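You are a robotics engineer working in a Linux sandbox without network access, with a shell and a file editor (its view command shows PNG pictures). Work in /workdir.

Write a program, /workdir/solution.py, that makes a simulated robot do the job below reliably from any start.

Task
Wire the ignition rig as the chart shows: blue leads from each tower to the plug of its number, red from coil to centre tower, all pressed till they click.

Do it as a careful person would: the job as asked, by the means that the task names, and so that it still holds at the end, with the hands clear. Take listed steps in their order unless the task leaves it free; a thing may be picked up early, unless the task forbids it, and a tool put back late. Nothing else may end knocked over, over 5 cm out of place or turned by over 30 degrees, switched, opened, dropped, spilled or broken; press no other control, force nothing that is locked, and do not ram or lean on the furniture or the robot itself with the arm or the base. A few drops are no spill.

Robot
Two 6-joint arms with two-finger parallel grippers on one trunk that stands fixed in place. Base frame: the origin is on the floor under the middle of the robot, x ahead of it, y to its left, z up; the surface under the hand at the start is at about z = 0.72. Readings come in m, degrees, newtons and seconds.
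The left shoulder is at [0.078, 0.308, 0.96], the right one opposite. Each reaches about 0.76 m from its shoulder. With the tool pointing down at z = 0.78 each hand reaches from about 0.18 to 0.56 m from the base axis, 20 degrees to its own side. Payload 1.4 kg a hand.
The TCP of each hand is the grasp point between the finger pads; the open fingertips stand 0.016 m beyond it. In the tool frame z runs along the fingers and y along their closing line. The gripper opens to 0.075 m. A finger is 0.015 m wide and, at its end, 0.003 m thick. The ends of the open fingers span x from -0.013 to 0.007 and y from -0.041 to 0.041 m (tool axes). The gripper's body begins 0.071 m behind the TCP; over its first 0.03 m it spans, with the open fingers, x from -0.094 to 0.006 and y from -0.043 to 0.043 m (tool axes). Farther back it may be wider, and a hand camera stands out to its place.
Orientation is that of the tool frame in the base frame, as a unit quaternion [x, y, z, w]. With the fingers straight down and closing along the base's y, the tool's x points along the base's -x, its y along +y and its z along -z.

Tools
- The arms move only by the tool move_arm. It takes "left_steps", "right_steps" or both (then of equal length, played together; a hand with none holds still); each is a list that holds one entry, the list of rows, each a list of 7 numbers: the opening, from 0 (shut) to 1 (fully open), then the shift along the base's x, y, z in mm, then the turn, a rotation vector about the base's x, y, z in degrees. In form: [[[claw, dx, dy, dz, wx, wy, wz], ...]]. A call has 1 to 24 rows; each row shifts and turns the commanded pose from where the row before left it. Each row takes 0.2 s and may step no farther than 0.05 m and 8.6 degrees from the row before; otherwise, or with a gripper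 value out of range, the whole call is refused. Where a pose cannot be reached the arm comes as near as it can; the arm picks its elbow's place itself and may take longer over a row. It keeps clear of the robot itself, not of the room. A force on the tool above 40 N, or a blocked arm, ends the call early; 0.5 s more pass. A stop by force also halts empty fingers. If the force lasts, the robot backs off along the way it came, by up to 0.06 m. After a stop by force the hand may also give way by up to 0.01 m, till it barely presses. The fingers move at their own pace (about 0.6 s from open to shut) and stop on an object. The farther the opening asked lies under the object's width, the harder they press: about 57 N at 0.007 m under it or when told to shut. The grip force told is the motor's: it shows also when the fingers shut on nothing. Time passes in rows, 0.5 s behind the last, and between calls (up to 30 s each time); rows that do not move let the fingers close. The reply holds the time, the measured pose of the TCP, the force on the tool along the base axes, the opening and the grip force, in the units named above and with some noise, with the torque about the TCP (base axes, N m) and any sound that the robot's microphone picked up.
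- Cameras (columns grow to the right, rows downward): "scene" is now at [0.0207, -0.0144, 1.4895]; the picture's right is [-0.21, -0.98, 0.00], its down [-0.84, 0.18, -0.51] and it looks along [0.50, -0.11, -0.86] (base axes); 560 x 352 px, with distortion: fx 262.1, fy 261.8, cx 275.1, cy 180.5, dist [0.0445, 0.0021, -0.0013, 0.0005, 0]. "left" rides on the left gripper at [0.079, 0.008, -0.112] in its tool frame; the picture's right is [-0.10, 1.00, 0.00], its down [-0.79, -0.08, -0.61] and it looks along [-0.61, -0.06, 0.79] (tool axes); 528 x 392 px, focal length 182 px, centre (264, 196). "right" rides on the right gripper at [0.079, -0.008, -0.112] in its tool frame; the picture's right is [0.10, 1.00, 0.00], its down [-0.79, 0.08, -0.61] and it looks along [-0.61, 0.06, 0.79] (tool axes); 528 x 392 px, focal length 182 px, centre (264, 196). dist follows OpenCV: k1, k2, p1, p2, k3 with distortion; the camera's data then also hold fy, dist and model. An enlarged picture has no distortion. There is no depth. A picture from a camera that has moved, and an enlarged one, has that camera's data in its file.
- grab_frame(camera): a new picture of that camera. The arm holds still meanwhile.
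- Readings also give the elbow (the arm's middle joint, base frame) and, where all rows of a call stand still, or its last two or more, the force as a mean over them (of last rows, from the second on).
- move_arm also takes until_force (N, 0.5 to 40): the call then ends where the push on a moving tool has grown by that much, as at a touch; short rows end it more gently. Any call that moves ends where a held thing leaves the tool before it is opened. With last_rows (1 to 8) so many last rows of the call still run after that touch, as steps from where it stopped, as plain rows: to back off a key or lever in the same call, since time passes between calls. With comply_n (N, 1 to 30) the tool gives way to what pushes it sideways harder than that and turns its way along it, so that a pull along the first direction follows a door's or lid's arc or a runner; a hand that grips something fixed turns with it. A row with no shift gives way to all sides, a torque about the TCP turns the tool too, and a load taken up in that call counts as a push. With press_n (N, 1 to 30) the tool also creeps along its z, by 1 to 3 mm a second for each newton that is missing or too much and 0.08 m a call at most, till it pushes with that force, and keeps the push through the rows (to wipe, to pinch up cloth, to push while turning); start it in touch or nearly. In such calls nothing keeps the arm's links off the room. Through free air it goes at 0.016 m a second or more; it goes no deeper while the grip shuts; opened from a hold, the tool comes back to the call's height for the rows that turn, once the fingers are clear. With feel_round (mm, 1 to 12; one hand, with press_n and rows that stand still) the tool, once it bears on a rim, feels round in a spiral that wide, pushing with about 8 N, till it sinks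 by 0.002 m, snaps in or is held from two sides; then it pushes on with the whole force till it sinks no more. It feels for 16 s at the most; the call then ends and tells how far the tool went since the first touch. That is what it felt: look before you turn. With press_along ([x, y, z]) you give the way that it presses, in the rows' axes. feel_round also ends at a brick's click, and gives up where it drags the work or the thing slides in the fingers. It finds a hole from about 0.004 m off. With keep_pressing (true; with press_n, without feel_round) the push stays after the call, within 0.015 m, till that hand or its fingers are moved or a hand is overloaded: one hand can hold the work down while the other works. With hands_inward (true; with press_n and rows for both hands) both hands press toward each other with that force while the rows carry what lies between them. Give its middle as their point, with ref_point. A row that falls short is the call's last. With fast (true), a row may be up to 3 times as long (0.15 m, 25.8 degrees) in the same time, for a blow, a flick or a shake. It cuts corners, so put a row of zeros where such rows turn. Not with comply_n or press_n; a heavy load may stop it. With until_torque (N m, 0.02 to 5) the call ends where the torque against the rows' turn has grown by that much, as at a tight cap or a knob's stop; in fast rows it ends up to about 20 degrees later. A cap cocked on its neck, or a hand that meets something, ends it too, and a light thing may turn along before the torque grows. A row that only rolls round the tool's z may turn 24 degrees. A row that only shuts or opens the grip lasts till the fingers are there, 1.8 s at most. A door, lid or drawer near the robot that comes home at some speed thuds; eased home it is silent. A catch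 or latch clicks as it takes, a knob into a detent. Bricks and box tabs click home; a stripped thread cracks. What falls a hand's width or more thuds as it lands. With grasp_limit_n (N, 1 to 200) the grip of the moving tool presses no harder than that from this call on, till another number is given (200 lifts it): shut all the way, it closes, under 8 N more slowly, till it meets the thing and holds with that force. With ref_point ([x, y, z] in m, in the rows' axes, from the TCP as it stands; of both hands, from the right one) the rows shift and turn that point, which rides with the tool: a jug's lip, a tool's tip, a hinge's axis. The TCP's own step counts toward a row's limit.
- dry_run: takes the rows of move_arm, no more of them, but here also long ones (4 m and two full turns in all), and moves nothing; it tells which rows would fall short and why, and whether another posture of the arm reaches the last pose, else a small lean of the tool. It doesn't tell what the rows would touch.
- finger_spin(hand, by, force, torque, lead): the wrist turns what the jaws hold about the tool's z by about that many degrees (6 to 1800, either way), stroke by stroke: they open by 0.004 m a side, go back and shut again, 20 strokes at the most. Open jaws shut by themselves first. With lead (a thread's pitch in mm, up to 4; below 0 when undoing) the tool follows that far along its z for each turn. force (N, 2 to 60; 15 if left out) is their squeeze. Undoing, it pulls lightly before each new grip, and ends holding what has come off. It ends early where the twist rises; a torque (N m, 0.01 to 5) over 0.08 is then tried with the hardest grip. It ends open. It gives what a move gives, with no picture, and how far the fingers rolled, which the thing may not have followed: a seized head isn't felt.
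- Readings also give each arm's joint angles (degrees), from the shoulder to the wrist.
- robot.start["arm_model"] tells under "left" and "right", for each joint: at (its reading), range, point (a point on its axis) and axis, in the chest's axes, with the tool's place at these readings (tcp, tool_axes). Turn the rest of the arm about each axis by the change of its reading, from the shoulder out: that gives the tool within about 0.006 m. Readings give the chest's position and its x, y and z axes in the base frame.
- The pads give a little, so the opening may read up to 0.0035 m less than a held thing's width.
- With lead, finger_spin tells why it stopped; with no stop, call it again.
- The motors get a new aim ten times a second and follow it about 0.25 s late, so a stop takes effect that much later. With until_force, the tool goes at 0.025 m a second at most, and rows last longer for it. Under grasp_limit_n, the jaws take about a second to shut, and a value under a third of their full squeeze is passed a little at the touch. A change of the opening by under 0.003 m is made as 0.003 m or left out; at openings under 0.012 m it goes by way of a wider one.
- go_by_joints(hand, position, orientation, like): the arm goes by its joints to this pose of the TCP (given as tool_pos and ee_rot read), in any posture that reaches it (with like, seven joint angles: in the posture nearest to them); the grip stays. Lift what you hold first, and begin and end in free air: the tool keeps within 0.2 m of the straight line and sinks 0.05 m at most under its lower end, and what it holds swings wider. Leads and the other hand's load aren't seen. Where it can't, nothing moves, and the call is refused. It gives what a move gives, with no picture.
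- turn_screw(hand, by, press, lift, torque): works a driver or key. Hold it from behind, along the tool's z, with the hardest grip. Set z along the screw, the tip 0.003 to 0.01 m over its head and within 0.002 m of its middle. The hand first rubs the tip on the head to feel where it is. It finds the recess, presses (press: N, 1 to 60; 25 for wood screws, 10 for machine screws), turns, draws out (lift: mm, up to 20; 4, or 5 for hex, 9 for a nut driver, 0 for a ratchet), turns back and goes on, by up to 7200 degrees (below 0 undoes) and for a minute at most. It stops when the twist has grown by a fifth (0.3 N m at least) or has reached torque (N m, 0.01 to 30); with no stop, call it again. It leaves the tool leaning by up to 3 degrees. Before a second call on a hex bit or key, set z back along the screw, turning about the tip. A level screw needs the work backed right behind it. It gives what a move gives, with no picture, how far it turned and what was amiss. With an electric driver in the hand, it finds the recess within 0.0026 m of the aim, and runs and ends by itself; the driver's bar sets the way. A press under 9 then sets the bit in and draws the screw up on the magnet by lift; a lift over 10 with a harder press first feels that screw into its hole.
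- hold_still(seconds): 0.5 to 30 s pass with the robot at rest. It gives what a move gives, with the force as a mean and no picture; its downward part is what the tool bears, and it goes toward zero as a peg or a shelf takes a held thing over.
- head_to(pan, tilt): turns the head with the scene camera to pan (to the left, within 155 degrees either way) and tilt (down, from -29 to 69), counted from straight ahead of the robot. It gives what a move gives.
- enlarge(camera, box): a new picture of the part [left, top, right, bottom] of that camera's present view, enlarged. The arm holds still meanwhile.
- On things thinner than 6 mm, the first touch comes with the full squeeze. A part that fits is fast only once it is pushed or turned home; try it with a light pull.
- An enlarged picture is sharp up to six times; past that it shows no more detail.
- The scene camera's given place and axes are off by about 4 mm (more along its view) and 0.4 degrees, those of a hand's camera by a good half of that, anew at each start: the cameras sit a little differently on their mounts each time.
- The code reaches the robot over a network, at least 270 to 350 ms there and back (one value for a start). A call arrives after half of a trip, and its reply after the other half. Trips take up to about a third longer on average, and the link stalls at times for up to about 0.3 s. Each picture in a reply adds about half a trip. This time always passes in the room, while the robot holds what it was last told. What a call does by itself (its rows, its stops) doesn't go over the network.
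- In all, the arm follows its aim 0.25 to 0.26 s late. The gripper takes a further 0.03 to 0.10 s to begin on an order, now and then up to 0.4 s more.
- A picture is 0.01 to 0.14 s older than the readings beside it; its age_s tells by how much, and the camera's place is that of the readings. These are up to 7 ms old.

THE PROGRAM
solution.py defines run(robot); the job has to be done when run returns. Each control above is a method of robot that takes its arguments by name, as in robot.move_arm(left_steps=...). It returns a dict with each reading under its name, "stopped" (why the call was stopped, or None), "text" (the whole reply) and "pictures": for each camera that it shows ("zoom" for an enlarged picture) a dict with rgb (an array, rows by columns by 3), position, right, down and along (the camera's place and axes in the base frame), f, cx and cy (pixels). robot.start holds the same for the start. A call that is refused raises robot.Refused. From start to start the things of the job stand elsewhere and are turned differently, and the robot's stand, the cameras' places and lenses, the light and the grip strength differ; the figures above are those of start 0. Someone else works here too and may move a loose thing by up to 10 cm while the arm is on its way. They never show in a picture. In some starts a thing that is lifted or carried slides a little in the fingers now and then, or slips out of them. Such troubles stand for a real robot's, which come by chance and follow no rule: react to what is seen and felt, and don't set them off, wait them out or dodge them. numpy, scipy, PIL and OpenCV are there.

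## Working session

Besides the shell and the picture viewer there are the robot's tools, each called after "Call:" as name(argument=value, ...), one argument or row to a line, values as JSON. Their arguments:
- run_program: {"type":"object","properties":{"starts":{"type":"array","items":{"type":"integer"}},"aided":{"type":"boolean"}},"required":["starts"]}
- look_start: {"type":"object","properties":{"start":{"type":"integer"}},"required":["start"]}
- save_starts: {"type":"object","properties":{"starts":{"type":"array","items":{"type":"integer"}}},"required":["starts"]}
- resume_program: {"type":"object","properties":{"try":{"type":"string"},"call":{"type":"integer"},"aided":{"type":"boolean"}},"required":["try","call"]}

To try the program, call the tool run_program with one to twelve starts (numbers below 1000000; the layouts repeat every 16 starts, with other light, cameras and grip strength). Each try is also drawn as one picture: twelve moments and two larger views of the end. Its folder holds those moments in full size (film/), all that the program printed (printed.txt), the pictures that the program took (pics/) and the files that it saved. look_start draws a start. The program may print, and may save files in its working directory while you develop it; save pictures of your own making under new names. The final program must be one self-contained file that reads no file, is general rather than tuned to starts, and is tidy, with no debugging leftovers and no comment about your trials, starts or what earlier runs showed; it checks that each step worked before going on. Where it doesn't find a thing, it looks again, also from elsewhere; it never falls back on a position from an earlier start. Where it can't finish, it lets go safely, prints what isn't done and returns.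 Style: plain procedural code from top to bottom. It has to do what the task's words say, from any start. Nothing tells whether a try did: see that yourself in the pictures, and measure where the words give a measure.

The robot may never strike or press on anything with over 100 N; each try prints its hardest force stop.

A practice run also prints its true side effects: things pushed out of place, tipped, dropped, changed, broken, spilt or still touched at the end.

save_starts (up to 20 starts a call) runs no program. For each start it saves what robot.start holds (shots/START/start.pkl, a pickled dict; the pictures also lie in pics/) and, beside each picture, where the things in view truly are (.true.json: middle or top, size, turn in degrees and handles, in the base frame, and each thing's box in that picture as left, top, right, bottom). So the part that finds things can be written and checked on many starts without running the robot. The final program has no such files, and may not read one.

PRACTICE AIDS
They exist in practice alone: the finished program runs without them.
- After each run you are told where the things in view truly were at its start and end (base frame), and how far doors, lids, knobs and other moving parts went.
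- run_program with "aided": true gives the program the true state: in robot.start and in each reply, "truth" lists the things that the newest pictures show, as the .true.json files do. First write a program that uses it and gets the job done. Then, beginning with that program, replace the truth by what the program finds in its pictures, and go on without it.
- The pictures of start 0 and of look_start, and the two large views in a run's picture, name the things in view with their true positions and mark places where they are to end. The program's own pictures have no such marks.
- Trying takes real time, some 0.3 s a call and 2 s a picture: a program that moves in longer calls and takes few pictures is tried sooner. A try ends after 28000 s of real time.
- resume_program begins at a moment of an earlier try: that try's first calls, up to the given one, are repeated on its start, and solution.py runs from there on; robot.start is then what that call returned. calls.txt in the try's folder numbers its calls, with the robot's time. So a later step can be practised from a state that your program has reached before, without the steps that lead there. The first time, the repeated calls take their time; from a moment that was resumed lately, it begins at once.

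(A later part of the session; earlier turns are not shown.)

```bash
cd /workdir && cat src/p9_seat.py
```

```text
# ---------------------------------------------------------------- pressing the boots in

PIN_LENGTH = PIN_TIP[2] - BARREL_BASE
HOVER = 0.022


def slack(A, B):
    """How much farther apart two boots of a lead could be."""
    beyond = TAIL_END - [0.03, 0, 0]
    return CABLE_LENGTH - 0.1 - norm(carry(A, beyond) - carry(B, beyond))


def winding(T, toward):
    """By what angle a cable from the fingers toward a point misses the hand's body and the boot that they hold."""
    way = unit(((toward - T[..., :3, 3])[..., None, :] @ T[..., :3, :3])[..., 0, :])
    angles = np.radians(np.arange(50, 226, 12))
    return np.arccos((way[..., :1] * np.sin(angles) + way[..., 2:] * np.cos(angles)).max(-1).clip(-1, 1))


def carrying(plan):
    """The gaps that the held boots and their cable need on a way."""
    def gaps(q):
        tools = [forward(hand, q[hand]) for hand in S.held]
        boots = [T @ held for T, held in zip(tools, S.held.values())]
        both = boots + [S.plugged[name] for name in plan.names if name in S.plugged]
        return ([bench_distance(carry(B, PIN_TIP)) - 0.025 for B in boots] + [slack(*both)]
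                + [0.02 * (winding(T, carry(B, TAIL_END - [0.03, 0, 0])) - 0.7) for T, B in zip(tools, both[::-1])])
    return gaps


def over_socket(hand, name, angle, height):
    """The tool's pose that has the pin's tip at a height over a socket."""
    return shifted(seated(name, angle), (PIN_LENGTH + height) * UP) @ inverse(S.held[hand])


def waiting_posture(hand, own, busy):
    """Where a hand can wait with its boot while the other works at the pose busy: cost and joint angles."""
    other, count = OTHER[hand], 4000
    shifts = S.random.normal(size=(count, 3)) * [0.07, 0.07, 0.04] + [0, 0.05 * SIDE[hand], 0.07]
    turns = S.random.normal(0, 0.3, (count, 3))
    T = pose(rotation(turns) @ own[:3, :3], own[:3, 3] + shifts)
    q = joints_for(hand, T)
    seated_boot = shifted(busy @ S.held[other], -(HOVER + PIN_LENGTH) * UP)
    cost = (3 * norm(shifts) + 0.5 * norm(turns) + 60 * np.maximum(0.015 - slack(T @ S.held[hand], seated_boot), 0)
            + 20 * np.maximum(0.12 - np.minimum(joint_room(hand, q), np.nan_to_num(q[:, 2]) - 0.35), 0)
            + 60 * np.maximum(0.05 - bench_distance(carry(T @ S.held[hand], PIN_TIP)), 0))
    index = np.argsort(cost)[:900]
    index = index[cost[index] < 20]
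    if not len(index):
        return np.inf, np.full(6, np.nan)
    q, cost = q[index], cost[index]
    gaps = [room_gaps(hand, q, 0.01).min(1), strand_gap(hand, q, 0.01) + 0.015]
    for way in (busy, shifted(busy, -(HOVER + PIN_LENGTH) * UP), backed(shifted(busy, -HOVER * UP), 0.04)):
        posture = joints_for(other, way)
        if not np.isnan(posture).any():
            gaps.append(arms_gap(hand, q, 0.01, posture, RELEASE_OPENING))
    gap = np.min(gaps, 0)
    cost = cost + 80 * np.maximum(0.04 - gap, 0) + 99 * (gap < 0.01)
    return cost.min(), q[cost.argmin()]


def bear(hand, point, aim, upright, forces):
    """Aim the soft joints so that a point of the tool exerts the forces, one to a row. Gives the new aim."""
    q = joints_for(hand, pose(upright, carry(read_pose(hand), point) - upright @ point))
    goals = forward(hand, q + np.asarray(forces) @ yielding(hand, q, point).T)
    if np.isnan(goals).any():
        return aim
    rows = 1 + int(norm(rotvec(goals[0, :3, :3] @ aim[:3, :3].T)) / 0.05)
    stopped = play({hand: list(between(aim, goals[0], np.arange(1, rows + 1) / rows)) + list(goals[1:])}, aim)
    return read_pose(hand) if stopped else goals[-1]


def pushing(force, rocking=0.0):
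    """The forces of a push straight down; a sideways force that goes round once frees a pin that sticks."""
    return np.vstack([np.zeros(3), rocking * heading(np.linspace(0, 2 * np.pi, 7 if rocking else 0)), np.zeros((2, 3))]) - force * UP


def push_to_click(hand, point, aim, forces):
    """Push harder step by step, and ease off at the click. Gives whether it came."""
    clicks, start, upright = S.clicks, carry(read_pose(hand), point), read_pose(hand)[:3, :3]
    for force in forces:
        aim = bear(hand, point, aim, upright, pushing(force, 2.0 * (force > 12)))
        gone = carry(read_pose(hand), point) - start
        say('   push', force, (gone * 1000).round(1), F(hand).round())
        if S.clicks > clicks or S.last["stopped"] or norm(gone[:2]) > 0.006 + 0.0004 * force:
            break
    bear(hand, point, aim, upright, pushing(0))
    return S.clicks > clicks


def pull_out(hand, name):
    """Draw the held boot up and clear of a socket, pulling harder while it sticks. Gives whether it came."""
    aim, tip, force = read_pose(hand), carry(S.held[hand], PIN_TIP), 0
    upright, height = aim[:3, :3], (carry(tool(hand), tip) - socket_place(name))[2]
    for _ in range(20):
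        before, pops = height, S.pops
        aim = bear(hand, tip, aim, upright, pushing(-force))
        height = (carry(tool(hand), tip) - socket_place(name))[2]
        say('   pull', force, round(1000 * height, 1), F(hand).round(), opening(hand))
        if height > 0.0008 * force - 0.003 or not holds_boot(hand):
            break
        force = 5 if S.pops > pops or height > before + 0.012 else min(force + 4, 38)
    bear(hand, tip, aim, upright, pushing(0))
    return holds_boot(hand) and height > -0.003 and not glide({hand: shifted(tool(hand), 0.03 * UP)}, 0.05)


def inched(hand, point, shifts):
    """Poses (as read) that shift a point of the tool by shoulder and elbow alone, as the soft wrist sticks in small moves."""
    now = read_pose(hand)
    q = np.tile(np.nan_to_num(joints_for(hand, now)), (len(shifts), 1))
    return forward(hand, reach_for(hand, q, carry(now, point) + shifts, point))


def inch(hand, point, shift):
    return play({hand: inched(hand, point, np.outer(eased(1 + int(norm(shift) / 0.005)), shift))})


def sight_pin(hand, colour, hole, reach):
    """Look for the held boot's pin and a socket's hole in one picture. Gives the boot's pose and the hole, each or None."""
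    view = look(hand, np.vstack([hole, carry(tool(hand) @ S.held[hand], np.array([PIN_TIP, TAIL_END, BOOT_TOP]))]), 0.017)
    B = tool(hand) @ S.held[hand]
    shift, share = centre_pin(view, colour, B)
    B = shifted(B, shift * (share > 0.55))
    found, score = find_hole(view, hole, reach, [B])
    keep('pin', view, B, found)
    say('   pin', ((carry(B, PIN_TIP) - found) * 1000).round(1), 'read', ((carry(tool(hand) @ S.held[hand], PIN_TIP) - hole) * 1000).round(1), round(score, 2), round(share, 2))
    return B if share > 0.55 else None, found if score > 0.3 else None


def land_pin(hand, name, colour):
    """Steer the held pin close over a socket and set it down. Gives the hole's place and the arm's aim, or None."""
    hole, seen = socket_place(name), False
    for _ in range(8):
        B, found = sight_pin(hand, colour, hole, 0.006 if seen else 0.012)
        if B is not None:
            S.held[hand] = inverse(tool(hand)) @ B
        if found is not None:
            hole, seen = found, True
        tip = carry(S.held[hand], PIN_TIP)
        way = hole - carry(tool(hand), tip)
        if seen and way[2] > -0.012 and norm(way[:2]) < 0.004:
            path = inched(hand, tip, np.vstack([way * [1, 1, 0.3], way * [1, 1, 0.7], way, way - 0.003 * UP]))
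            return None if play({hand: path}) else (hole, path[-1])
        if inch(hand, tip, way + 0.007 * UP) or not holds_boot(hand):
            break
    return None


def sink_pin(hand, colour, hole, aim):
    """Drag a pin that stands on a socket's rim toward the hole, under a light push, till it sinks in. Gives the aim, or None."""
    tip, upright = carry(S.held[hand], PIN_TIP), aim[:3, :3]
    forces, drag, before = np.outer([-2, -4], UP), 2.5, hole
    for _ in range(6):
        aim = bear(hand, tip, aim, upright, np.vstack([forces, pushing(6.5, 1.5)]))
        B, found = sight_pin(hand, colour, hole, 0.007)
        place = carry(tool(hand), tip)
        if norm((place - hole)[:2]) > 0.0065 or S.last["stopped"]:
            break
        if B is None and place[2] < hole[2] - 0.009:
            return aim
        way = hole - place
        if B is not None and found is not None:
            sight = carry(B, PIN_TIP) - camera_now(hand)[:3, 3]
            way = found - carry(B, PIN_TIP)
            way = way - sight * way[2] / sight[2]
        drag, before = drag + 0.8 * (norm(place - before) < 0.0008), place
        forces = np.outer([0.4 * drag, drag - 1.2, drag - 0.8, drag - 0.4, drag, drag, 0.4 * drag], unit(way * [1, 1, 0])) - 4 * UP
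    bear(hand, tip, aim, upright, pushing(0))
    return None


def press_home(hand, name, colour, B):
    """Press a boot that stands in its socket home with the shut fingertips.

    Gives whether it clicked, or None where the boot is not there.
    """
    leans, tilts = (a.ravel() for a in np.meshgrid(np.radians([-30, -15, 0, 15, 30]), np.radians([12, 20, 30])))
    R = seated(name, HEADINGS)[:, None, :3, :3] @ turn(0, leans) @ turn(1, -tilts)
    corners = np.broadcast_to(np.c_[0 * leans + 0.004, 0.0025 * np.sign(leans), 0 * leans + 0.016], R.shape[:-1])
    T = pose(R, carry(B, BOOT_TOP) - dot(R, corners[..., None, :]))
    q = np.nan_to_num(joints_for(hand, T))
    gap = arms_gap(hand, q, 0.0, joints(OTHER[hand]), opening(OTHER[hand]))
    cost = (pressing_costs(hand, T, corners, 0.0) + 5 * leans ** 2 + 0.5 * norm(q - joints(hand)) + 80 * np.maximum(0.035 - gap, 0)
            + S.random.uniform(0, 0.3, gap.shape))
    T, corner = T.reshape(-1, 4, 4)[cost.argmin()], corners.reshape(-1, 3)[cost.argmin()]
    S.claw[hand] = 0.0
    say('press', name, round(cost.min(), 1))
    if cost.min() > 50 or not travel({hand: joints_for(hand, shifted(T, 0.035 * UP))}, 0.1):
        return False
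    glide({hand: shifted(T, 0.015 * UP)}, 0.05)
    clicked = None
    for step in range(8):
        views = boot_views(hand, B, 0.016)
        spread = np.array([0.002 if step else 0.004] * 2 + [0.002, 0.06, 0.06, 0.15])
        found, shares, _ = fit_boot(views, colour, B, spread, spread)
        keep('hand', views, found)
        if shares[0] < 0.22:
            say('   top unseen', shares.round(2))
            continue
        sight = found[:3, 3] - views[0].T[:3, 3]
        B, clicked = shifted(found, sight * (B[2, 3] - found[2, 3]) / sight[2]), False
        way = carry(B, BOOT_TOP) - carry(tool(hand), corner)
        say('   top', shares.round(2), (-way * 1000).round(1))
        if way[2] > -0.009 and norm(way[:2]) < 0.002 + 0.0004 * step:
            path = inched(hand, corner, np.outer(eased(4), way - 0.004 * UP))
            clicked = not play({hand: path}) and push_to_click(hand, corner, path[-1], (6, 11, 16, 20, 24, 28, 32, 35))
            break
        inch(hand, corner, way + max(-way[2] - 0.008, 0.005) * UP)
    glide({hand: shifted(T, 0.035 * UP)}, 0.06)
    return clicked


def insert(hand, name, angle, colour):
    """Put the held boot's pin into a socket and press till it clicks. Gives whether it did."""
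    for _ in range(4):
        T, clicks = over_socket(hand, name, angle, HOVER), S.clicks
        if glide({hand: T}, 0.05) or not holds_boot(hand):
            return False
        settle(hand, T, carry(S.held[hand], PIN_TIP), 0.005, 2)
        say('   hover', np.degrees(rotvec(tool(hand)[:3, :3] @ T[:3, :3].T)).round(1), F(hand).round(), 'q3 %.0f' % np.degrees(joints(hand)[2]))
        hole, aim = land_pin(hand, name, colour) or (None, None)
        aim, tip = None if aim is None else sink_pin(hand, colour, hole, aim), carry(S.held[hand], PIN_TIP)
        say('SINK', aim is not None)
        if aim is not None:
            clicked = push_to_click(hand, tip, aim, (11, 15, 19, 22)) or S.clicks > clicks
            offset = carry(tool(hand), tip) - hole
            say('   eased', clicked, (offset * 1000).round(1), F(hand).round())
            if clicked or (offset[2] < -0.008 and norm(offset[:2]) < 0.007):
                let_go(hand, RELEASE_OPENING, 0.04)
                B = shifted(seated(name, angle), max(PIN_LENGTH + offset[2], 0.003) * UP)
                for _ in range(3):
                    if clicked is False:
                        clicked = press_home(hand, name, colour, B)
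                return bool(clicked)
        if not pull_out(hand, name):
            return False
        measure_grip(hand, colour, 0.0012)
    return False


def seat_boot(plan):
    """Press in one of the held boots; the other hand, if it holds one too, waits nearby."""
    best = best_seating(plan)
    share, angles = best.sockets, best.angles
    if best.anew:
        say('regrip', best.anew)
        plan.failed[share[best.anew[0]]] *= 0.5
        let_go(best.anew[0], TAKE_OPENING, STAND_OFF)
        return
    hover = {hand: over_socket(hand, share[hand], angles[hand], HOVER) for hand in S.held}
    hand, goals = next(iter(S.held)), {}
    if len(S.held) == 2:
        waits = {hand: waiting_posture(hand, hover[hand], hover[OTHER[hand]]) for hand in SIDE}
        hand = max(SIDE, key=lambda hand: waits[hand][0])
        goals[OTHER[hand]] = waits[OTHER[hand]][1]
        say('waits', {h: round(w[0], 1) for h, w in waits.items()})
    name = share[hand]
    goals[hand] = joints_for(hand, shifted(hover[hand], 0.015 * UP))
    say('seat', hand, name, {h: np.degrees(t).round() for h, t in angles.items()}, 'cost %.1f' % best.cost, np.degrees(rotvec(S.held[hand][:3, :3].T)).round())
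    if travel(goals, 0.12, carrying(plan)) and holds_boot(hand) and measure_grip(hand, plan.colour, 0.0012):
        cost = heading_costs(plan)
        if cost[best.index] > cost.min() + 2 or hand in best_seating(plan).anew:
            return
        if insert(hand, name, angles[hand], plan.colour):
            S.plugged[name] = seated(name, angles[hand])
            rest(hand)
            return
    say('seat failed')
    plan.failed[name] += 3 + 5 * (off_heading(angles[hand]) < 0.4)
    if hand not in S.held:
        rest(hand)


def unplug(name, colour):
    """Take a seated boot by its tail and draw it out again."""
    B = S.plugged.pop(name)
    k = off_heading(tail_heading(B)).argmin()
    costs = {hand: seating_costs(hand, name, GRIPS)[:, k] + S.random.uniform(0, 0.7, len(GRIPS)) for hand in SIDE}
    hand = min(SIDE, key=lambda hand: costs[hand].min())
    grip = GRIPS[costs[hand].argmin()]
    rest(OTHER[hand])
    S.claw[hand] = RELEASE_OPENING
    if travel({hand: joints_for(hand, backed(B @ grip, 0.04))}):
        for distance in (0.025, 0.012, 0.0):
            spread = np.array([0.003, 0.003, 0.002, 0.02, 0.02, 0.15])
            B, shares, _ = fit_boot(boot_views(hand, B, 0.018), colour, B, spread, spread)
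            say('   seated', shares.round(2))
            glide({hand: backed(B @ grip, distance)}, 0.04)
            settle(hand, backed(B @ grip, distance), tolerance=0.0015)
        set_grip(hand, 0.0)
        S.held[hand] = inverse(tool(hand)) @ B
        if holds_boot(hand) and pull_out(hand, name):
            measure_grip(hand, colour, 0.002)
            return
        let_go(hand, RELEASE_OPENING)
    S.plugged[name] = seated(name, tail_heading(B))
```

```bash
cd /workdir && sed -n 75,212p src/p2_cam.py
```

```text
    return unit(np.concatenate([flat, np.ones(flat.shape[:-1] + (1,))], -1) @ view.T[:3, :3].T)


def at_height(view, pixels, z):
    d = rays(view, pixels)
    return view.T[:3, 3] + d * (z - view.T[2, 3]) / np.minimum(d[..., 2:], -1e-3)


def inside(view, pixels, border=0):
    return ((pixels >= border) & (pixels <= view.size - 1 - border)).all(-1)


def sample(image, pixels, outside=0.0):
    """Bilinear samples of a float32 image at an array of pixel positions."""
    flat = np.asarray(pixels, np.float32).reshape(-1, 2)
    count = len(flat)
    flat = np.vstack([flat, np.zeros((1024 - count % 1024, 2), np.float32)]).reshape(-1, 1024, 2)
    got = cv2.remap(image, flat, None, cv2.INTER_LINEAR, borderValue=(outside,) * 4)
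    return got.reshape((-1,) + image.shape[2:])[:count].reshape(np.shape(pixels)[:-1] + image.shape[2:])


def camera_now(camera):
    if camera == "scene":
        return S.scene.told @ nudge(S.calibration[SCENE_PART])
    return tool(camera) @ mount(camera)


def look(camera, points, margin, most=6.0):
    """An enlarged picture that holds the points with a margin around them."""
    whole = S.scene if camera == "scene" else S.hand_view
    points = np.reshape(points, (-1, 3))
    T = camera_now(camera)
    pixels = np.clip(project(whole, points, T), 0, whole.size)
    pad = margin * whole.f / np.maximum((points - T[:3, 3]) @ T[:3, 2], 0.05)[:, None]
    low, high = (pixels - pad).min(0), (pixels + pad).max(0)
    size = whole.size * np.clip(((high - low) / whole.size).max(), 1 / most, 1.0)
    corner = np.clip((low + high - size) / 2, 0, whole.size - size)
    box = [int(round(v)) for v in np.r_[corner, corner + size]]
    view = make_view(camera, call("enlarge", camera=camera, box=box)["pictures"]["zoom"])
    view.scale = view.f / max(depth(view, points).mean(), 0.05)  # pixels to the metre
    if camera != "scene":  # the camera's place is newer than the arm's last reading
        S.read[camera] = view.told @ inverse(MOUNT[camera])
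    return view


def in_sight(camera, point):
    """Whether a camera has the point in its picture, with no part of the robot in the way."""
    whole, T = S.scene if camera == "scene" else S.hand_view, camera_now(camera)
    eye = T[:3, 3] + 0.04 * unit(point - T[:3, 3])
    clear = all(sight_gap(eye, point, *arm_balls(hand, joints(hand), opening(hand))) > 0 for hand in SIDE)
    return clear and dot(point - eye, T[:3, 2]) > 0 and inside(whole, project(whole, point, T), 12)


def dark_holes(view):
    """Dark ellipses in a picture, as rows of x, y and longer diameter in pixels."""
    grey = cv2.GaussianBlur(view.rgb.max(2).astype(np.float32), (0, 0), 0.6)
    groups = []
    for level in (28, 36, 46, 58, 72, 88, 105, 125, 150, 175):
        contours, tree = cv2.findContours((grey < level).astype(np.uint8), cv2.RETR_CCOMP, cv2.CHAIN_APPROX_NONE)
        for k, contour in enumerate(contours):
            if tree[0, k, 3] >= 0 or not 8 <= len(contour) <= 330:
                continue
            (x, y), (a, b), _ = cv2.fitEllipse(contour)
            if not (min(a, b) >= max(3, 0.3 * max(a, b)) and 0.9 < cv2.contourArea(contour) / (np.pi * a * b / 4) < 1.1):
                continue
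            same = [g for g in groups if abs(g[0][0] - x) + abs(g[0][1] - y) < 0.3 * g[0][2] + 1]
            if same:
                same[0].append((x, y, max(a, b) + 1))
            else:
                groups.append([(x, y, max(a, b) + 1)])
    return np.array([g[len(g) // 2] for g in groups if len(g) >= 2]).reshape(-1, 3)


def pair_up(pixels, holes, tolerance):
    """Indices of the expected pixels that have a hole near them, and of those holes."""
    d = norm(pixels[:, None] - holes[None, :, :2])
    near = np.flatnonzero(d.min(1) < tolerance)
    return near, d.argmin(1)[near]


def slopes(function, x, step=1e-5):
    value = function(x)
    return value, np.stack([(function(x + step * e) - value) / step for e in np.eye(len(x))], -1)


def update_calibration(measure, noise, extra_spread):
    """Iterated Kalman update; measure(calibration, extra) gives residuals that should vanish."""
    count = len(S.calibration)
    prior = np.r_[S.calibration, 0 * extra_spread]
    P = np.diag(np.r_[np.zeros(count), extra_spread ** 2])
    P[:count, :count] = S.covariance
    x = prior.copy()
    for _ in range(3):
        r, J = slopes(lambda v: measure(v[:count], v[count:]), x)
        innovation = J @ P @ J.T + noise ** 2 * np.eye(len(r))
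        gain = np.linalg.solve(innovation, J @ P).T
        surprise = J @ (x - prior) - r
        x = prior + gain @ surprise
    if surprise @ np.linalg.solve(innovation, surprise) > 4 * len(r) + 40:
        return None
    S.calibration = x[:count]
    P = (P - gain @ J @ P)[:count, :count]
    S.covariance = (P + P.T) / 2
    return x[count:]


def register(view, search=0.02, least=5):
    """Match the rig's holes in a picture, refine the calibration and pin the picture's pose to the rig."""
    holes = dark_holes(view)
    marks = carry(rig_pose(), LANDMARKS)
    expected = project(view, marks)
    if len(holes) < least:
        return False
    best = (np.array([], int),) * 2
    for k in np.flatnonzero(inside(view, expected, -search * view.f)):
        for hole in holes[norm(holes[:, :2] - expected[k]) < search * view.f]:
            seen, aimed = rays(view, hole[:2]), rays(view, expected[k])
            for roll in (0.0,) if search < 0.05 else (0.0, -0.03, 0.03, -0.06, 0.06):
                T = pose(rotation(np.cross(seen, aimed) + roll * aimed) @ view.T[:3, :3], view.T[:3, 3])
                pairs = pair_up(project(view, marks, T), holes, min(0.015, search / 2) * view.f)
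                if len(pairs[0]) > len(best[0]):
                    best = pairs
    i, j = best
    leeway = search * np.r_[[0.1] * 3, [0.5] * 3]
    for tolerance in (0.01 * view.f + 1, 0.003 * view.f + 1, 1.2):
        if len(i) < least:
            return False
        fit = least_squares(lambda e: np.r_[(project(view, marks[i], view.T @ nudge(e)) - holes[j, :2]).ravel() / 0.4,
                                            e / leeway], np.zeros(6), loss="soft_l1", x_scale=0.01)
        i, j = pair_up(project(view, marks, view.T @ nudge(fit.x)), holes, tolerance)
    if len(i) < least:
        return False

    def measure(calibration, play):
        T = camera_pose(view, calibration, play)
        return (project(view, carry(rig_pose(calibration), LANDMARKS[i]), T) - holes[j, :2]).ravel()

    play = update_calibration(measure, 0.35, SCENE_PLAY if view.camera == "scene" else JOINT_PLAY)
```

```bash
cd /workdir && cat src/p4_see.py src/p5_trace.py
```

```text
# ---------------------------------------------------------------- seeing boots
# A boot's frame has its origin in the middle of the barrel, z along the pin and the tail toward -x.

PIN_TIP = np.array([0.0, 0.0, 0.028])
PIN_MIDDLE = np.array([0.0, 0.0, 0.02])
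TAIL_END = np.array([-0.023, 0.0, -0.0045])
BOOT_TOP = np.array([0.0, 0.0, -0.012])
BARREL_BASE = 0.012
PITCH = 0.00025  # of the grid on which a socket's top is searched
BODY, BRASS, CABLE = range(3)


def rings(axis, through, profile):
    """Points on circles about a line along a coordinate axis; the profile lists station and radius."""
    a = np.linspace(0, 2 * np.pi, 24, endpoint=False)
    points = [np.roll(np.c_[0 * a + station, r * np.cos(a), r * np.sin(a)], axis, 1) for station, r in profile]
    return np.vstack(points) + through


# Each part: its colour, its surface, and how many points mark its outline.
BOOT_PARTS = (
    (BODY, rings(2, 0, [(-0.012, 0.007), (-0.009, 0.0085), (0.0105, 0.0085), (0.012, 0.008)]), 40),
    (BODY, rings(0, TAIL_END * UP, [(0.0, 0.0062), (-0.008, 0.006), (-0.023, 0.0044)]), 28),
    (BRASS, rings(2, 0, [(0.012, 0.0028), (0.0265, 0.0028), (0.028, 0.0018)]), 36),
    (CABLE, rings(0, TAIL_END * UP, [(-0.023, 0.0029), (-0.029, 0.0029)]), 16))
OUTLINE_COLOUR = np.concatenate([[colour] * count for colour, _, count in BOOT_PARTS])


def spread_directions(count):
    k = np.arange(count) + 0.5
    z = 1 - 2 * k / count
    return heading(2.399963 * k) * np.sqrt(1 - z * z)[:, None] + z[:, None] * UP


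def colours(view):
    """How blue, how red, how brassy and how dark each pixel is."""
    if not hasattr(view, "colours"):
        r, g, b = np.moveaxis(np.log(cv2.GaussianBlur(view.rgb.astype(np.float32), (0, 0), 0.7) + 6), -1, 0)
        view.colours = {
            "blue": np.clip((b - r - 0.3) / 0.5, 0, 1) * np.clip((b - g - 0.12) / 0.12, 0, 1),
            "red": np.clip((r - g - 0.25) / 0.55, 0, 1) * np.clip((b - g + 0.2 * (r - g) + 0.04) / 0.08, 0, 1),
            "brass": np.clip((g - b - 0.2) / 0.35, 0, 1) * np.clip((0.55 * (g - b) - (r - g) + 0.04) / 0.08, 0, 1),
            "dark": np.clip((5.2 - np.maximum(np.maximum(r, g), b)) / 0.7, 0, 3)}
    return view.colours


def boot_outline(sight):
    """Points on a boot's outline as seen along sight, their outward normals, and which of them show."""
    across = frame(sight, np.roll(sight, 1) * [1, -2, 3] + 0.01, np.zeros(3))[:3, :2]
    canvas = np.full((160, 160), -1, np.int16)
    points, normals = [], []
    for k in sorted(range(4), key=lambda k: -[0, 0, sight[2], -sight[0]][k]):
        hull = cv2.convexHull((BOOT_PARTS[k][1] @ across * 2000 + 80).astype(np.float32))
        cv2.fillConvexPoly(canvas, (hull * 16).astype(np.int32), BOOT_PARTS[k][0], shift=4)
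    for _, surface, count in BOOT_PARTS:
        loop = surface[cv2.convexHull((surface @ across * 2000).astype(np.float32), returnPoints=False)[:, 0]]
        loop = np.vstack([loop, loop[:1]])
        gone = np.r_[0, np.cumsum(norm(np.diff(loop @ across, axis=0)))]
        at = (np.arange(count) + 0.5) / count * gone[-1]
        points.append(np.stack([np.interp(at, gone, c) for c in loop.T], -1))
        normals.append(unit(np.cross(np.diff(loop, axis=0)[np.searchsorted(gone, at) - 1], sight)))
    points, normals = np.vstack(points), np.vstack(normals)
    within, beyond = (canvas[tuple(np.rint((points + d * normals) @ across * 2000 + 80).astype(int).T[::-1])]
                      for d in (-0.0008, 0.0008))
    cut_end = (points[:, 0] < -0.0285)
    return points, normals, (within == OUTLINE_COLOUR) & (beyond != OUTLINE_COLOUR) & ~cut_end


SIGHTS = spread_directions(400)
OUTLINES = [np.array(part) for part in zip(*map(boot_outline, SIGHTS))]


def outline_match(view, colour, poses, outline, reach):
    """For each pose and outline point, how clearly the picture changes colour there (at most 1)."""
    maps = colours(view)
    layers = np.dstack([maps["dark" if colour == "blue" else "red"], maps["brass"], maps[colour]])
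    points, normals, shown = outline
    local = (inverse(view.T) @ poses).astype(np.float32)
    values = []
    for d in (-min(reach, 0.002), reach):
        p = (points + d * normals).astype(np.float32) @ np.swapaxes(local[:, :3, :3], 1, 2) + local[:, None, :3, 3]
        pixels = view.centre.astype(np.float32) + view.f * p[..., :2] / np.maximum(p[..., 2:], 0.01)
        values.append(sample(layers, pixels, np.nan)[:, np.arange(len(OUTLINE_COLOUR)), OUTLINE_COLOUR])
    return np.nan_to_num(np.clip(np.minimum(values[0] - values[1], 2 * values[0] - 0.4), -0.3, 1)) * shown


def likely_boots(views, colour, poses, count):
    """The few poses, all unlike each other, that fit the pictures best."""
    score = 0
    for view in views:
        nearest = (dot((unit(poses[:, :3, 3] - view.T[:3, 3]))[:, None], np.swapaxes(poses[:, :3, :3], 1, 2)) @ SIGHTS.T).argmax(1)
        score = score + outline_match(view, colour, poses, [part[nearest] for part in OUTLINES], 0.003).sum(1)
    found = []
    for _ in range(count):
        found.append(poses[score.argmax()])
        score[norm(carry(poses, TAIL_END) - carry(found[-1], TAIL_END)) < 0.018] = -np.inf
    return found


def fit_boot(views, colour, start, spread, trust=None, pivot=np.zeros(3)):
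    """Refine a boot's pose; the first view counts as exact and the others may be off a little.

    Spread is how far to search along and about the boot's own axes through the pivot, and trust how far it may stray.
    Gives the pose and, for each view, the share of the outline that was found and how far off the view is.
    """
    slack = np.repeat([0.0015 if view.camera == views[0].camera else 0.003 for view in views[1:]], 3)
    trust = np.r_[np.full(6, 9.0) if trust is None else trust, slack]
    mean, covariance = np.zeros(len(trust)), np.diag(np.r_[spread, slack] ** 2)
    for reach in np.geomspace(0.003, 0.0006, 14):
        tries = S.random.multivariate_normal(mean, covariance, 260, method="cholesky")
        tries[0] = mean
        poses = start @ pose(rotation(tries[:, 3:6]), tries[:, :3] + pivot) @ pose(np.eye(3), -pivot)
        score, shares = -0.7 * dot(tries / trust, tries / trust), []
        for k, view in enumerate(views):
            outline = boot_outline(unit(poses[0, :3, 3] - view.T[:3, 3]) @ poses[0, :3, :3])
            moved = shifted(poses, tries[:, 3 + 3 * k:6 + 3 * k] * (k > 0))
            match = outline_match(view, colour, moved, outline, max(reach, 1.3 * depth(view, start[:3, 3]) / view.f)).sum(1)
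            score = score + match
            shares.append(match[0] / outline[2].sum())
        best = tries[np.argsort(-score)[:26]]
        covariance = 0.35 * covariance + 0.65 * (best - mean).T @ (best - mean) / len(best)
        mean = best.mean(0)
    return start @ shifted(nudge(mean[:6]), pivot) @ pose(np.eye(3), -pivot), np.array(shares), np.r_[0, 0, 0, mean[6:]].reshape(-1, 3)


def brass_rays(view):
    """Lines of sight to the brassy spots of a picture that have the size of a pin."""
    _, _, stats, centres = cv2.connectedComponentsWithStats((colours(view)["brass"] > 0.4).astype(np.uint8))
    area = stats[1:, cv2.CC_STAT_AREA] / view.scale ** 2
    order = np.argsort(-area)
    return rays(view, centres[1:][order[(area[order] > 5e-6) & (area[order] < 3e-4)][:80]])


def colour_near(views, places, kind, reach):
    """The share of the pictures that show a colour near each place; a place outside a picture counts half."""
    total = 0.0
    for view in views:
        apart = cv2.distanceTransform((colours(view)[kind] < 0.5).astype(np.uint8), cv2.DIST_L2, 3)
        got = sample(apart, project(view, places), np.nan) * depth(view, places) / view.f
        total = total + np.nan_to_num(np.exp(-(got / reach) ** 4), nan=0.5)
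    return total / len(views)


def find_pins(views, colour, region):
    """Places in a region where the pictures agree on a brassy spot near a lead, the likeliest first."""
    eyes, sights = [view.T[:3, 3] for view in views], [brass_rays(view) for view in views]
    places = [np.zeros((0, 3))]
    for i, j in combinations(range(len(views)), 2):
        a, b, span = sights[i][:, None], sights[j], eyes[j] - eyes[i]
        c = dot(a, b)
        on_a = eyes[i] + a * ((dot(a, span) - c * dot(b, span)) / (1.000001 - c * c))[..., None]
        on_b = eyes[j] + b * dot(on_a - eyes[j], b)[..., None]
        places.append(((on_a + on_b) / 2)[(np.abs(c) < 0.96) & (norm(on_a - on_b) < 0.009)])
    places = np.vstack(places)
    places, pins = places[region(places)], []
    score = (colour_near(views, places, "brass", 0.009) + colour_near(views, places, colour, 0.055)
             + colour_near(views, places, "dark" if colour == "blue" else "red", 0.018))
    while len(places) and score.max() > 1.8:
        group = norm(places - places[score.argmax()]) < 0.012
        pins.append(places[group].mean(0))
        places, score = places[~group], score[~group]
    return pins


def ring_templates(scale):
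    """What the edges of a socket's hole, sleeve and top look like from above: by direction, and in all."""
    x, y = np.meshgrid(*[np.arange(-44, 45) * PITCH / scale] * 2)
    r, angle = np.hypot(x, y), np.arctan2(y, x)
    band = sum(weight * np.exp(-((r - radius) / 0.0004) ** 2) / radius for radius, weight in ((0.0039, 1.0), (0.0047, 0.6), (0.00905, 0.8)))
    return [(band * part / band.sum()).astype(np.float32) for part in (np.cos(2 * angle), np.sin(2 * angle), 1.0)]


RING_SCALES = np.linspace(0.944, 1.056, 9)
RINGS = [ring_templates(scale) for scale in RING_SCALES]


def peak(score, within):
    """Weights that average over the places whose score is near the best."""
    weight = np.maximum(score - score.max() + within, 0)
    return weight / weight.sum()


def find_hole(view, guess, reach, boots=()):
    """Where a socket's hole is, with the range taken from its size, and how clearly it shows (at most 0.8) past the boots."""
    steps = np.arange(-95, 96) * PITCH
    grid = guess + np.stack(np.broadcast_arrays(steps, steps[:, None], 0.0), -1)
    free = 1 - cv2.erode((view.rgb.min(2) > 248).astype(np.uint8), np.ones((7, 7), np.uint8))
    for B in boots:
        for _, surface, _ in BOOT_PARTS:
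            cv2.fillConvexPoly(free, cv2.convexHull(project(view, carry(B, surface)).astype(np.int32)), 0)
    pixels = project(view, grid)
    shown = cv2.erode(sample(free.astype(np.float32), pixels), np.ones((5, 5)))
    flat = cv2.GaussianBlur(sample(np.log(view.rgb.astype(np.float32) + 25), pixels), (0, 0), 0.8)
    gx, gy = (cv2.Sobel(flat, -1, *order, scale=0.125) for order in ((1, 0), (0, 1)))
    weight = shown / (dot(gx, gx) + dot(gy, gy) + 0.001)
    images = weight * (dot(gx, gx) - dot(gy, gy)), 2 * weight * dot(gx, gy), shown
    cosine, sine, seen = np.swapaxes([[cv2.filter2D(image, -1, part) for image, part in zip(images, ring)] for ring in RINGS], 0, 1)
    score = (cosine + sine) / (seen + 0.25) * (norm(grid - guess) < reach)
    weight, eye = peak(score, 0.04), view.T[:3, 3]
    return eye + (np.tensordot(weight.sum(0), grid, 2) - eye) / (weight.sum((1, 2)) @ RING_SCALES), score.max()


def centre_pin(view, colour, B):
    """The shift across the line of sight that lays a boot's pin on its picture, and the share of its outline that is found."""
    sight = unit(carry(B, PIN_TIP) - view.T[:3, 3])
    steps = np.arange(-12, 13) * 0.0002
    shifts = np.stack(np.meshgrid(steps, steps), -1).reshape(-1, 2) @ frame(sight, B[:3, 0], sight)[:3, :2].T
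    outline = boot_outline(sight @ B[:3, :3])
    weight = np.where(OUTLINE_COLOUR == BRASS, 1.0, 0.03) * outline[2]
    score = sum(outline_match(view, colour, shifted(B, shifts), outline, reach) for reach in (0.0004, 0.0009)) @ weight / (2 * weight.sum())
    return peak(score - 6000 * dot(shifts, shifts), 0.05) @ shifts, score.max()


def boot_views(hand, B, margin):
    """Close pictures of a boot from a hand's camera and from each other camera that sees it."""
    others = [camera for camera in ("scene", OTHER[hand]) if in_sight(camera, carry(B, PIN_TIP / 2))]
    return [look(camera, carry(B, np.array([PIN_TIP, TAIL_END, -PIN_TIP / 2])), margin) for camera in [hand] + others]


# ---------------------------------------------------------------- seeing cables

CABLE_RADIUS = 0.003
CABLE_LENGTH = 0.3
STEP = 0.006
BENDS = np.array([(0.0, 0.0)] + [(bend, 2 * np.pi * k / count) for bend, count in ((0.11, 6), (0.24, 9), (0.42, 11), (0.65, 12), (0.9, 14))
                                 for k in range(count)])


def find_chart():
    """Place the chart by the line along which its pale board meets the bench."""
    xs, ys = np.arange(0.17, 0.42, 0.002), np.arange(-0.32, 0.32, 0.004)
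    ground = carry(rig_pose(), np.stack(np.broadcast_arrays(xs, ys[:, None], TABLE_Z), -1).reshape(-1, 3))
    view = look("scene", ground[::40], 0.01)
    r, g, b = np.moveaxis(sample(view.rgb.astype(np.float32), project(view, ground)).reshape(len(ys), -1, 3) + 1, -1, 0)
    warmth = r / b / np.median((r / b)[:, :25])
    pale = ((warmth > 1.15) & (warmth < 1.7) & (g > np.median(g[:, :25]))).astype(float)
    edge = ndimage.correlate1d(pale, np.r_[[-1.0] * 5, [0.5] * 10] / 5, 1, origin=-2)
    feet = np.c_[xs[edge.argmax(1)], ys][edge.max(1) > 0.75]
    best = feet[:0]
    for yaw in np.arange(-0.4, 0.4, 0.01):
        ahead = feet @ [np.cos(yaw), np.sin(yaw)]
        for level in ahead[::6]:
            on_line = feet[np.abs(ahead - level) < 0.004]
            if len(on_line) > len(best):
                best = on_line
    if len(best) >= 35:
        slope, x = np.polyfit(best[:, 1], best[:, 0], 1)
        y = (best[0, 1] + best[-1, 1]) / 2
        S.chart = (x + slope * y, y, -np.arctan(slope), max(0.22, 0.44 - (best[-1, 1] - y)))


def ridge(view, colour):
    """Distance in pixels to the edge of the cable's colour, positive inside it; and where things may hide it."""
    mask = (colours(view)[colour] > 0.5).astype(np.uint8)
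    within = cv2.distanceTransform(mask, cv2.DIST_L2, 5)
    distance = cv2.GaussianBlur(np.clip(within - cv2.distanceTransform(1 - mask, cv2.DIST_L2, 5), -60, 60), (0, 0), 0.6)
    widest = view.scale * (0.011 if colour == "blue" else 0.007)
    blob = cv2.distanceTransform((within < widest).astype(np.uint8), cv2.DIST_L2, 5) < widest + 2
    hidden = (colours(view)["dark"] > 1.3) | (colours(view)["red" if colour == "blue" else "blue"] > 0.5)
    return np.dstack([distance, blob | (hidden & (mask == 0))]).astype(np.float32)


def cable_score(views, ridges, points):
    """How well the pictures agree that the points lie on the middle of a cable (at most 1)."""
    total = 0.0
    for view, image in zip(views, ridges):
        got = sample(image, project(view, points), np.nan)
        value = np.clip(got[..., 0] * depth(view, points) / view.f / CABLE_RADIUS + 0.15, -1.3, 1)
        total = total + np.nan_to_num(value * (1 - got[..., 1]) - 0.1 * got[..., 1], nan=-0.1)
    return total / len(views)


def crest_pixels(image, most):
    """Pixels on the middle of the cables in a picture."""
    distance = image[..., 0] * (1 - image[..., 1])
    pixels = np.argwhere((distance > 0.8) & (distance >= cv2.dilate(distance, np.ones((3, 3))) - 0.2))[:, ::-1]
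    return pixels[::len(pixels) // most + 1]


def align_views(views):
    """Shift each picture's camera a little, so that all agree on the cables that the first one shows."""
    heights = TABLE_Z + CABLE_RADIUS + np.arange(0, 0.04, 0.0015)
    ridges = [np.maximum(ridge(view, "blue"), ridge(view, "red")) * np.float32([1, 0]) for view in views]
    points = np.stack([at_height(views[0], crest_pixels(ridges[0], 250), z) for z in heights], 1)
    if len(points) < 20:
        return
    grid = np.array([(x, y, 0) for x in range(-7, 8) for y in range(-7, 8) if x * x + y * y < 55]) * 0.0013
    scores = [cable_score([view], [image], points - grid[:, None, None]).clip(-0.3) for view, image in zip(views[1:], ridges[1:])]
    chosen = np.zeros((len(scores),) + points.shape[:2])
    raised = 0.25 * np.minimum((heights - heights[0]) / 0.006, 1)
    shifts = {}
    for _ in range(3):
        for k in np.argsort([view.slack for view in views[1:]]):
            fit = (scores[k] + chosen.sum(0) - chosen[k] - raised).max(2).mean(1)
            shifts[k] = (fit - 0.012 * (norm(grid) / views[k + 1].slack) ** 2).argmax()
            chosen[k] = scores[k][shifts[k]]
    for k, index in shifts.items():
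        views[k + 1].T = shifted(views[k + 1].T, grid[index])


def follow(views, ridges, start, directions):
    """Follow a cable from a point by a beam search. Gives the points of its middle line."""
    paths = np.tile(start, (len(directions), 1, 1))
    fan = heading(BENDS[:, 1]) * np.sin(BENDS[:, :1]) + np.cos(BENDS[:, :1]) * UP
    aloft = bench_distance(start[None])[0] > 0.04  # there no other cables mislead, so sharp hooks are believed
    bending = 1.3 * BENDS[:, 0] ** 2 / (1 + 2.0 * aloft * BENDS[:, 0] ** 2)
    gains, best, line = np.zeros(len(paths)), 0.0, paths[0]
    for step in range(int(CABLE_LENGTH / STEP) + 1):
        ways = fan @ np.swapaxes(frame(directions, np.roll(directions, 1, 1) * [1, -2, 3] + 0.01, start)[:, :3, :3], 1, 2)
        ahead = paths[:, -1:] + STEP * ways
        gain = gains[:, None] + cable_score(views, ridges, ahead) - 0.25 - bending - 150 * np.maximum(TABLE_Z + 0.001 - ahead[..., 2], 0)
        order = np.argsort(-gain, None)[:900]
        ahead, ways, gain, parents = ahead.reshape(-1, 3)[order], ways.reshape(-1, 3)[order], gain.ravel()[order], order // len(BENDS)
        if step > 2:
            gain = gain - 250 * np.maximum(0.009 - norm(paths[parents, :-2] - ahead[:, None]).min(1), 0)
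        order = np.argsort(-gain)
        cells = np.floor(ahead[order] / 0.0016) @ [1, 1e3, 1e6] + np.floor(ways[order] / 0.35) @ [1e9, 1e10, 1e11]
        kept = order[np.sort(np.unique(cells, return_index=True)[1])[:130]]
        paths, directions, gains = np.concatenate([paths[parents[kept]], ahead[kept, None]], 1), ways[kept], gain[kept]
        if gains[0] > best:
            best, line = gains[0], paths[0]
        if gains[0] < best - 2.0:
            break
    return line.copy()


def explain(views, ridges, line, radius=CABLE_RADIUS + 0.001):
    """Mark a traced cable in the pictures as something that may hide other cables."""
    for view, image in zip(views, ridges):
        known = np.zeros(image.shape[:2], np.uint8)
        for point in denser(line):
            if depth(view, point) > 0.03:
                centre = tuple(int(16 * u) for u in project(view, point).clip(-999, 999))
                cv2.circle(known, centre, int(16 * radius * view.f / depth(view, point)), 1, -1, shift=4)
        image[..., 1] = np.maximum(image[..., 1], known * (image[..., 0] > -1))


def trace_cables(views, colour, region):
    """The middle lines of the cables of one colour in a region."""
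    ridges = [ridge(view, colour) for view in views]
    points = np.vstack([view.T[:3, 3] + rays(view, crest_pixels(image, 300))[:, None] * np.arange(0.12, 1.1, 0.002)[:, None]
                        for view, image in zip(views[:3], ridges)])
    if not len(points):
        return []
    possible = region(points)
    score = np.full(possible.shape, -1.0)
    score[possible] = cable_score(views, ridges, points[possible])
    seeds = points[np.arange(len(points)), score.argmax(1)][score.max(1) > 0.4]
    seeds = seeds[bench_distance(seeds) > np.where(seeds[:, 2] > 0.75, 0.001, -0.003)]
    lines = []
    for _ in range(30):
        score = cable_score(views, ridges, seeds)
        if not len(seeds) or score.max() < 0.4:
            break
        support = np.exp(-(norm(seeds[:, None] - seeds) / 0.03) ** 2) @ (score > 0.4)
        seed = seeds[(score * np.minimum(support, 12)).argmax()]
        line = follow(views, ridges, seed, spread_directions(30))
        for _ in range(2):
            if len(line) > 4:
                line = follow(views, ridges, line[-1], unit(line[-3:-2] - line[-1]))
        seeds = seeds[norm(seeds - seed) > 0.008]
        if len(line) >= 6 and np.median(bench_distance(line)) > -0.002:
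            line[1:-1] = (line[:-2] + 2 * line[1:-1] + line[2:]) / 4
            lines.append(line)
            explain(views, ridges, line)
    return lines


def trace_from_boot(views, ridges, B):
    """The cable that leaves a boot's tail."""
    return follow(views, ridges, carry(B, TAIL_END), SIGHTS[SIGHTS @ B[:3, 0] < -0.8])


def find_boots(views, colour, region):
    """The boots in a region, each with the cable that leaves it. The pictures are shifted to agree on them."""
    turns = (frame(spread_directions(130), np.array([0.3, 0.5, 0.8]), np.zeros(3))[:, None, :3, :3]
             @ turn(2, np.radians(np.arange(0, 360, 20)))).reshape(-1, 3, 3)
    ridges = [ridge(view, colour) for view in views]

    def fitted(start):
        B, shares, shifts = fit_boot(views, colour, start, np.array([0.003] * 3 + [0.2, 0.2, 0.3]))
        moved = [SimpleNamespace(**{**vars(view), "T": shifted(view.T, -shift)}) for view, shift in zip(views, shifts)]
        share = np.sort(shares)[-3:].mean()
        line = trace_from_boot(moved, ridges, B) if share > 0.35 else []
        return SimpleNamespace(pose=B, line=line, share=share, shifts=shifts * (shares > 0.4)[:, None],
                               merit=share + 0.15 * min(len(line) / 10, 1))

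    boots = []
    for pin in find_pins(views, colour, region)[:8]:
        if any(norm(carry(boot.pose, PIN_MIDDLE) - pin) < 0.015 for boot in boots):
            continue
        fits = [fitted(start) for start in likely_boots(views, colour, pose(turns, pin - turns @ PIN_MIDDLE), 2)]
        boot = max(fits, key=lambda fit: fit.merit)
        if boot.share > 0.33 and boot.merit < 0.85:
            fits += [fitted(boot.pose @ pose(turn(2, roll), np.zeros(3))) for roll in np.radians([60, 120, 180, 240, 300])]
            boot = max(fits, key=lambda fit: fit.merit)
        say('   boot %.2f %d' % (boot.share, len(boot.line)))
        if boot.share > 0.45 and len(boot.line) > 5 and all(norm(boot.pose[:3, 3] - other.pose[:3, 3]) > 0.012 for other in boots):
            boots.append(boot)
            for view, shift in zip(views, boot.shifts):
                view.T = shifted(view.T, -shift / len(boots))
    return boots


def on_bench(points):
    return (points[..., 2] > TABLE_Z) & (points[..., 2] < 0.95)


def denser(line):
    at = np.arange(0, len(line) - 0.9, 0.25)
    return np.stack([np.interp(at, np.arange(len(line)), c) for c in line.T], -1)


def survey(hand, centre, half):
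    """Pictures of a patch of the bench from the scene camera and from several places of a hand's camera."""
    corners = centre + np.array([[x, y, z] for x in (-1, 1) for y in (-1, 1) for z in (0, 1)]) * np.r_[half, 0.04]
    views = [look("scene", corners, 0.01)]
    register(views[0], 0.01, 6)
    options = viewing_poses(hand, centre, 0.27, 0.36)
    eyes = unit((forward(hand, options) @ mount(hand))[:, :3, 3] - centre)
    visited = [unit(views[0].T[:3, 3] - centre)]
    for _ in range(7):
        if len(views) == 5 or not len(options):
            break
        novelty = np.min([norm(eyes - eye) for eye in visited], 0).clip(max=0.6)
        k = (novelty + 0.6 * eyes[:, 2] - 0.1 * norm(options - joints(hand))).argmax()
        visited.append(eyes[k])
        if travel({hand: options[k]}):
            views.append(look(hand, corners, 0.0))
            register(views[-1], 0.035, 5)
    align_views(views)
    return views
```

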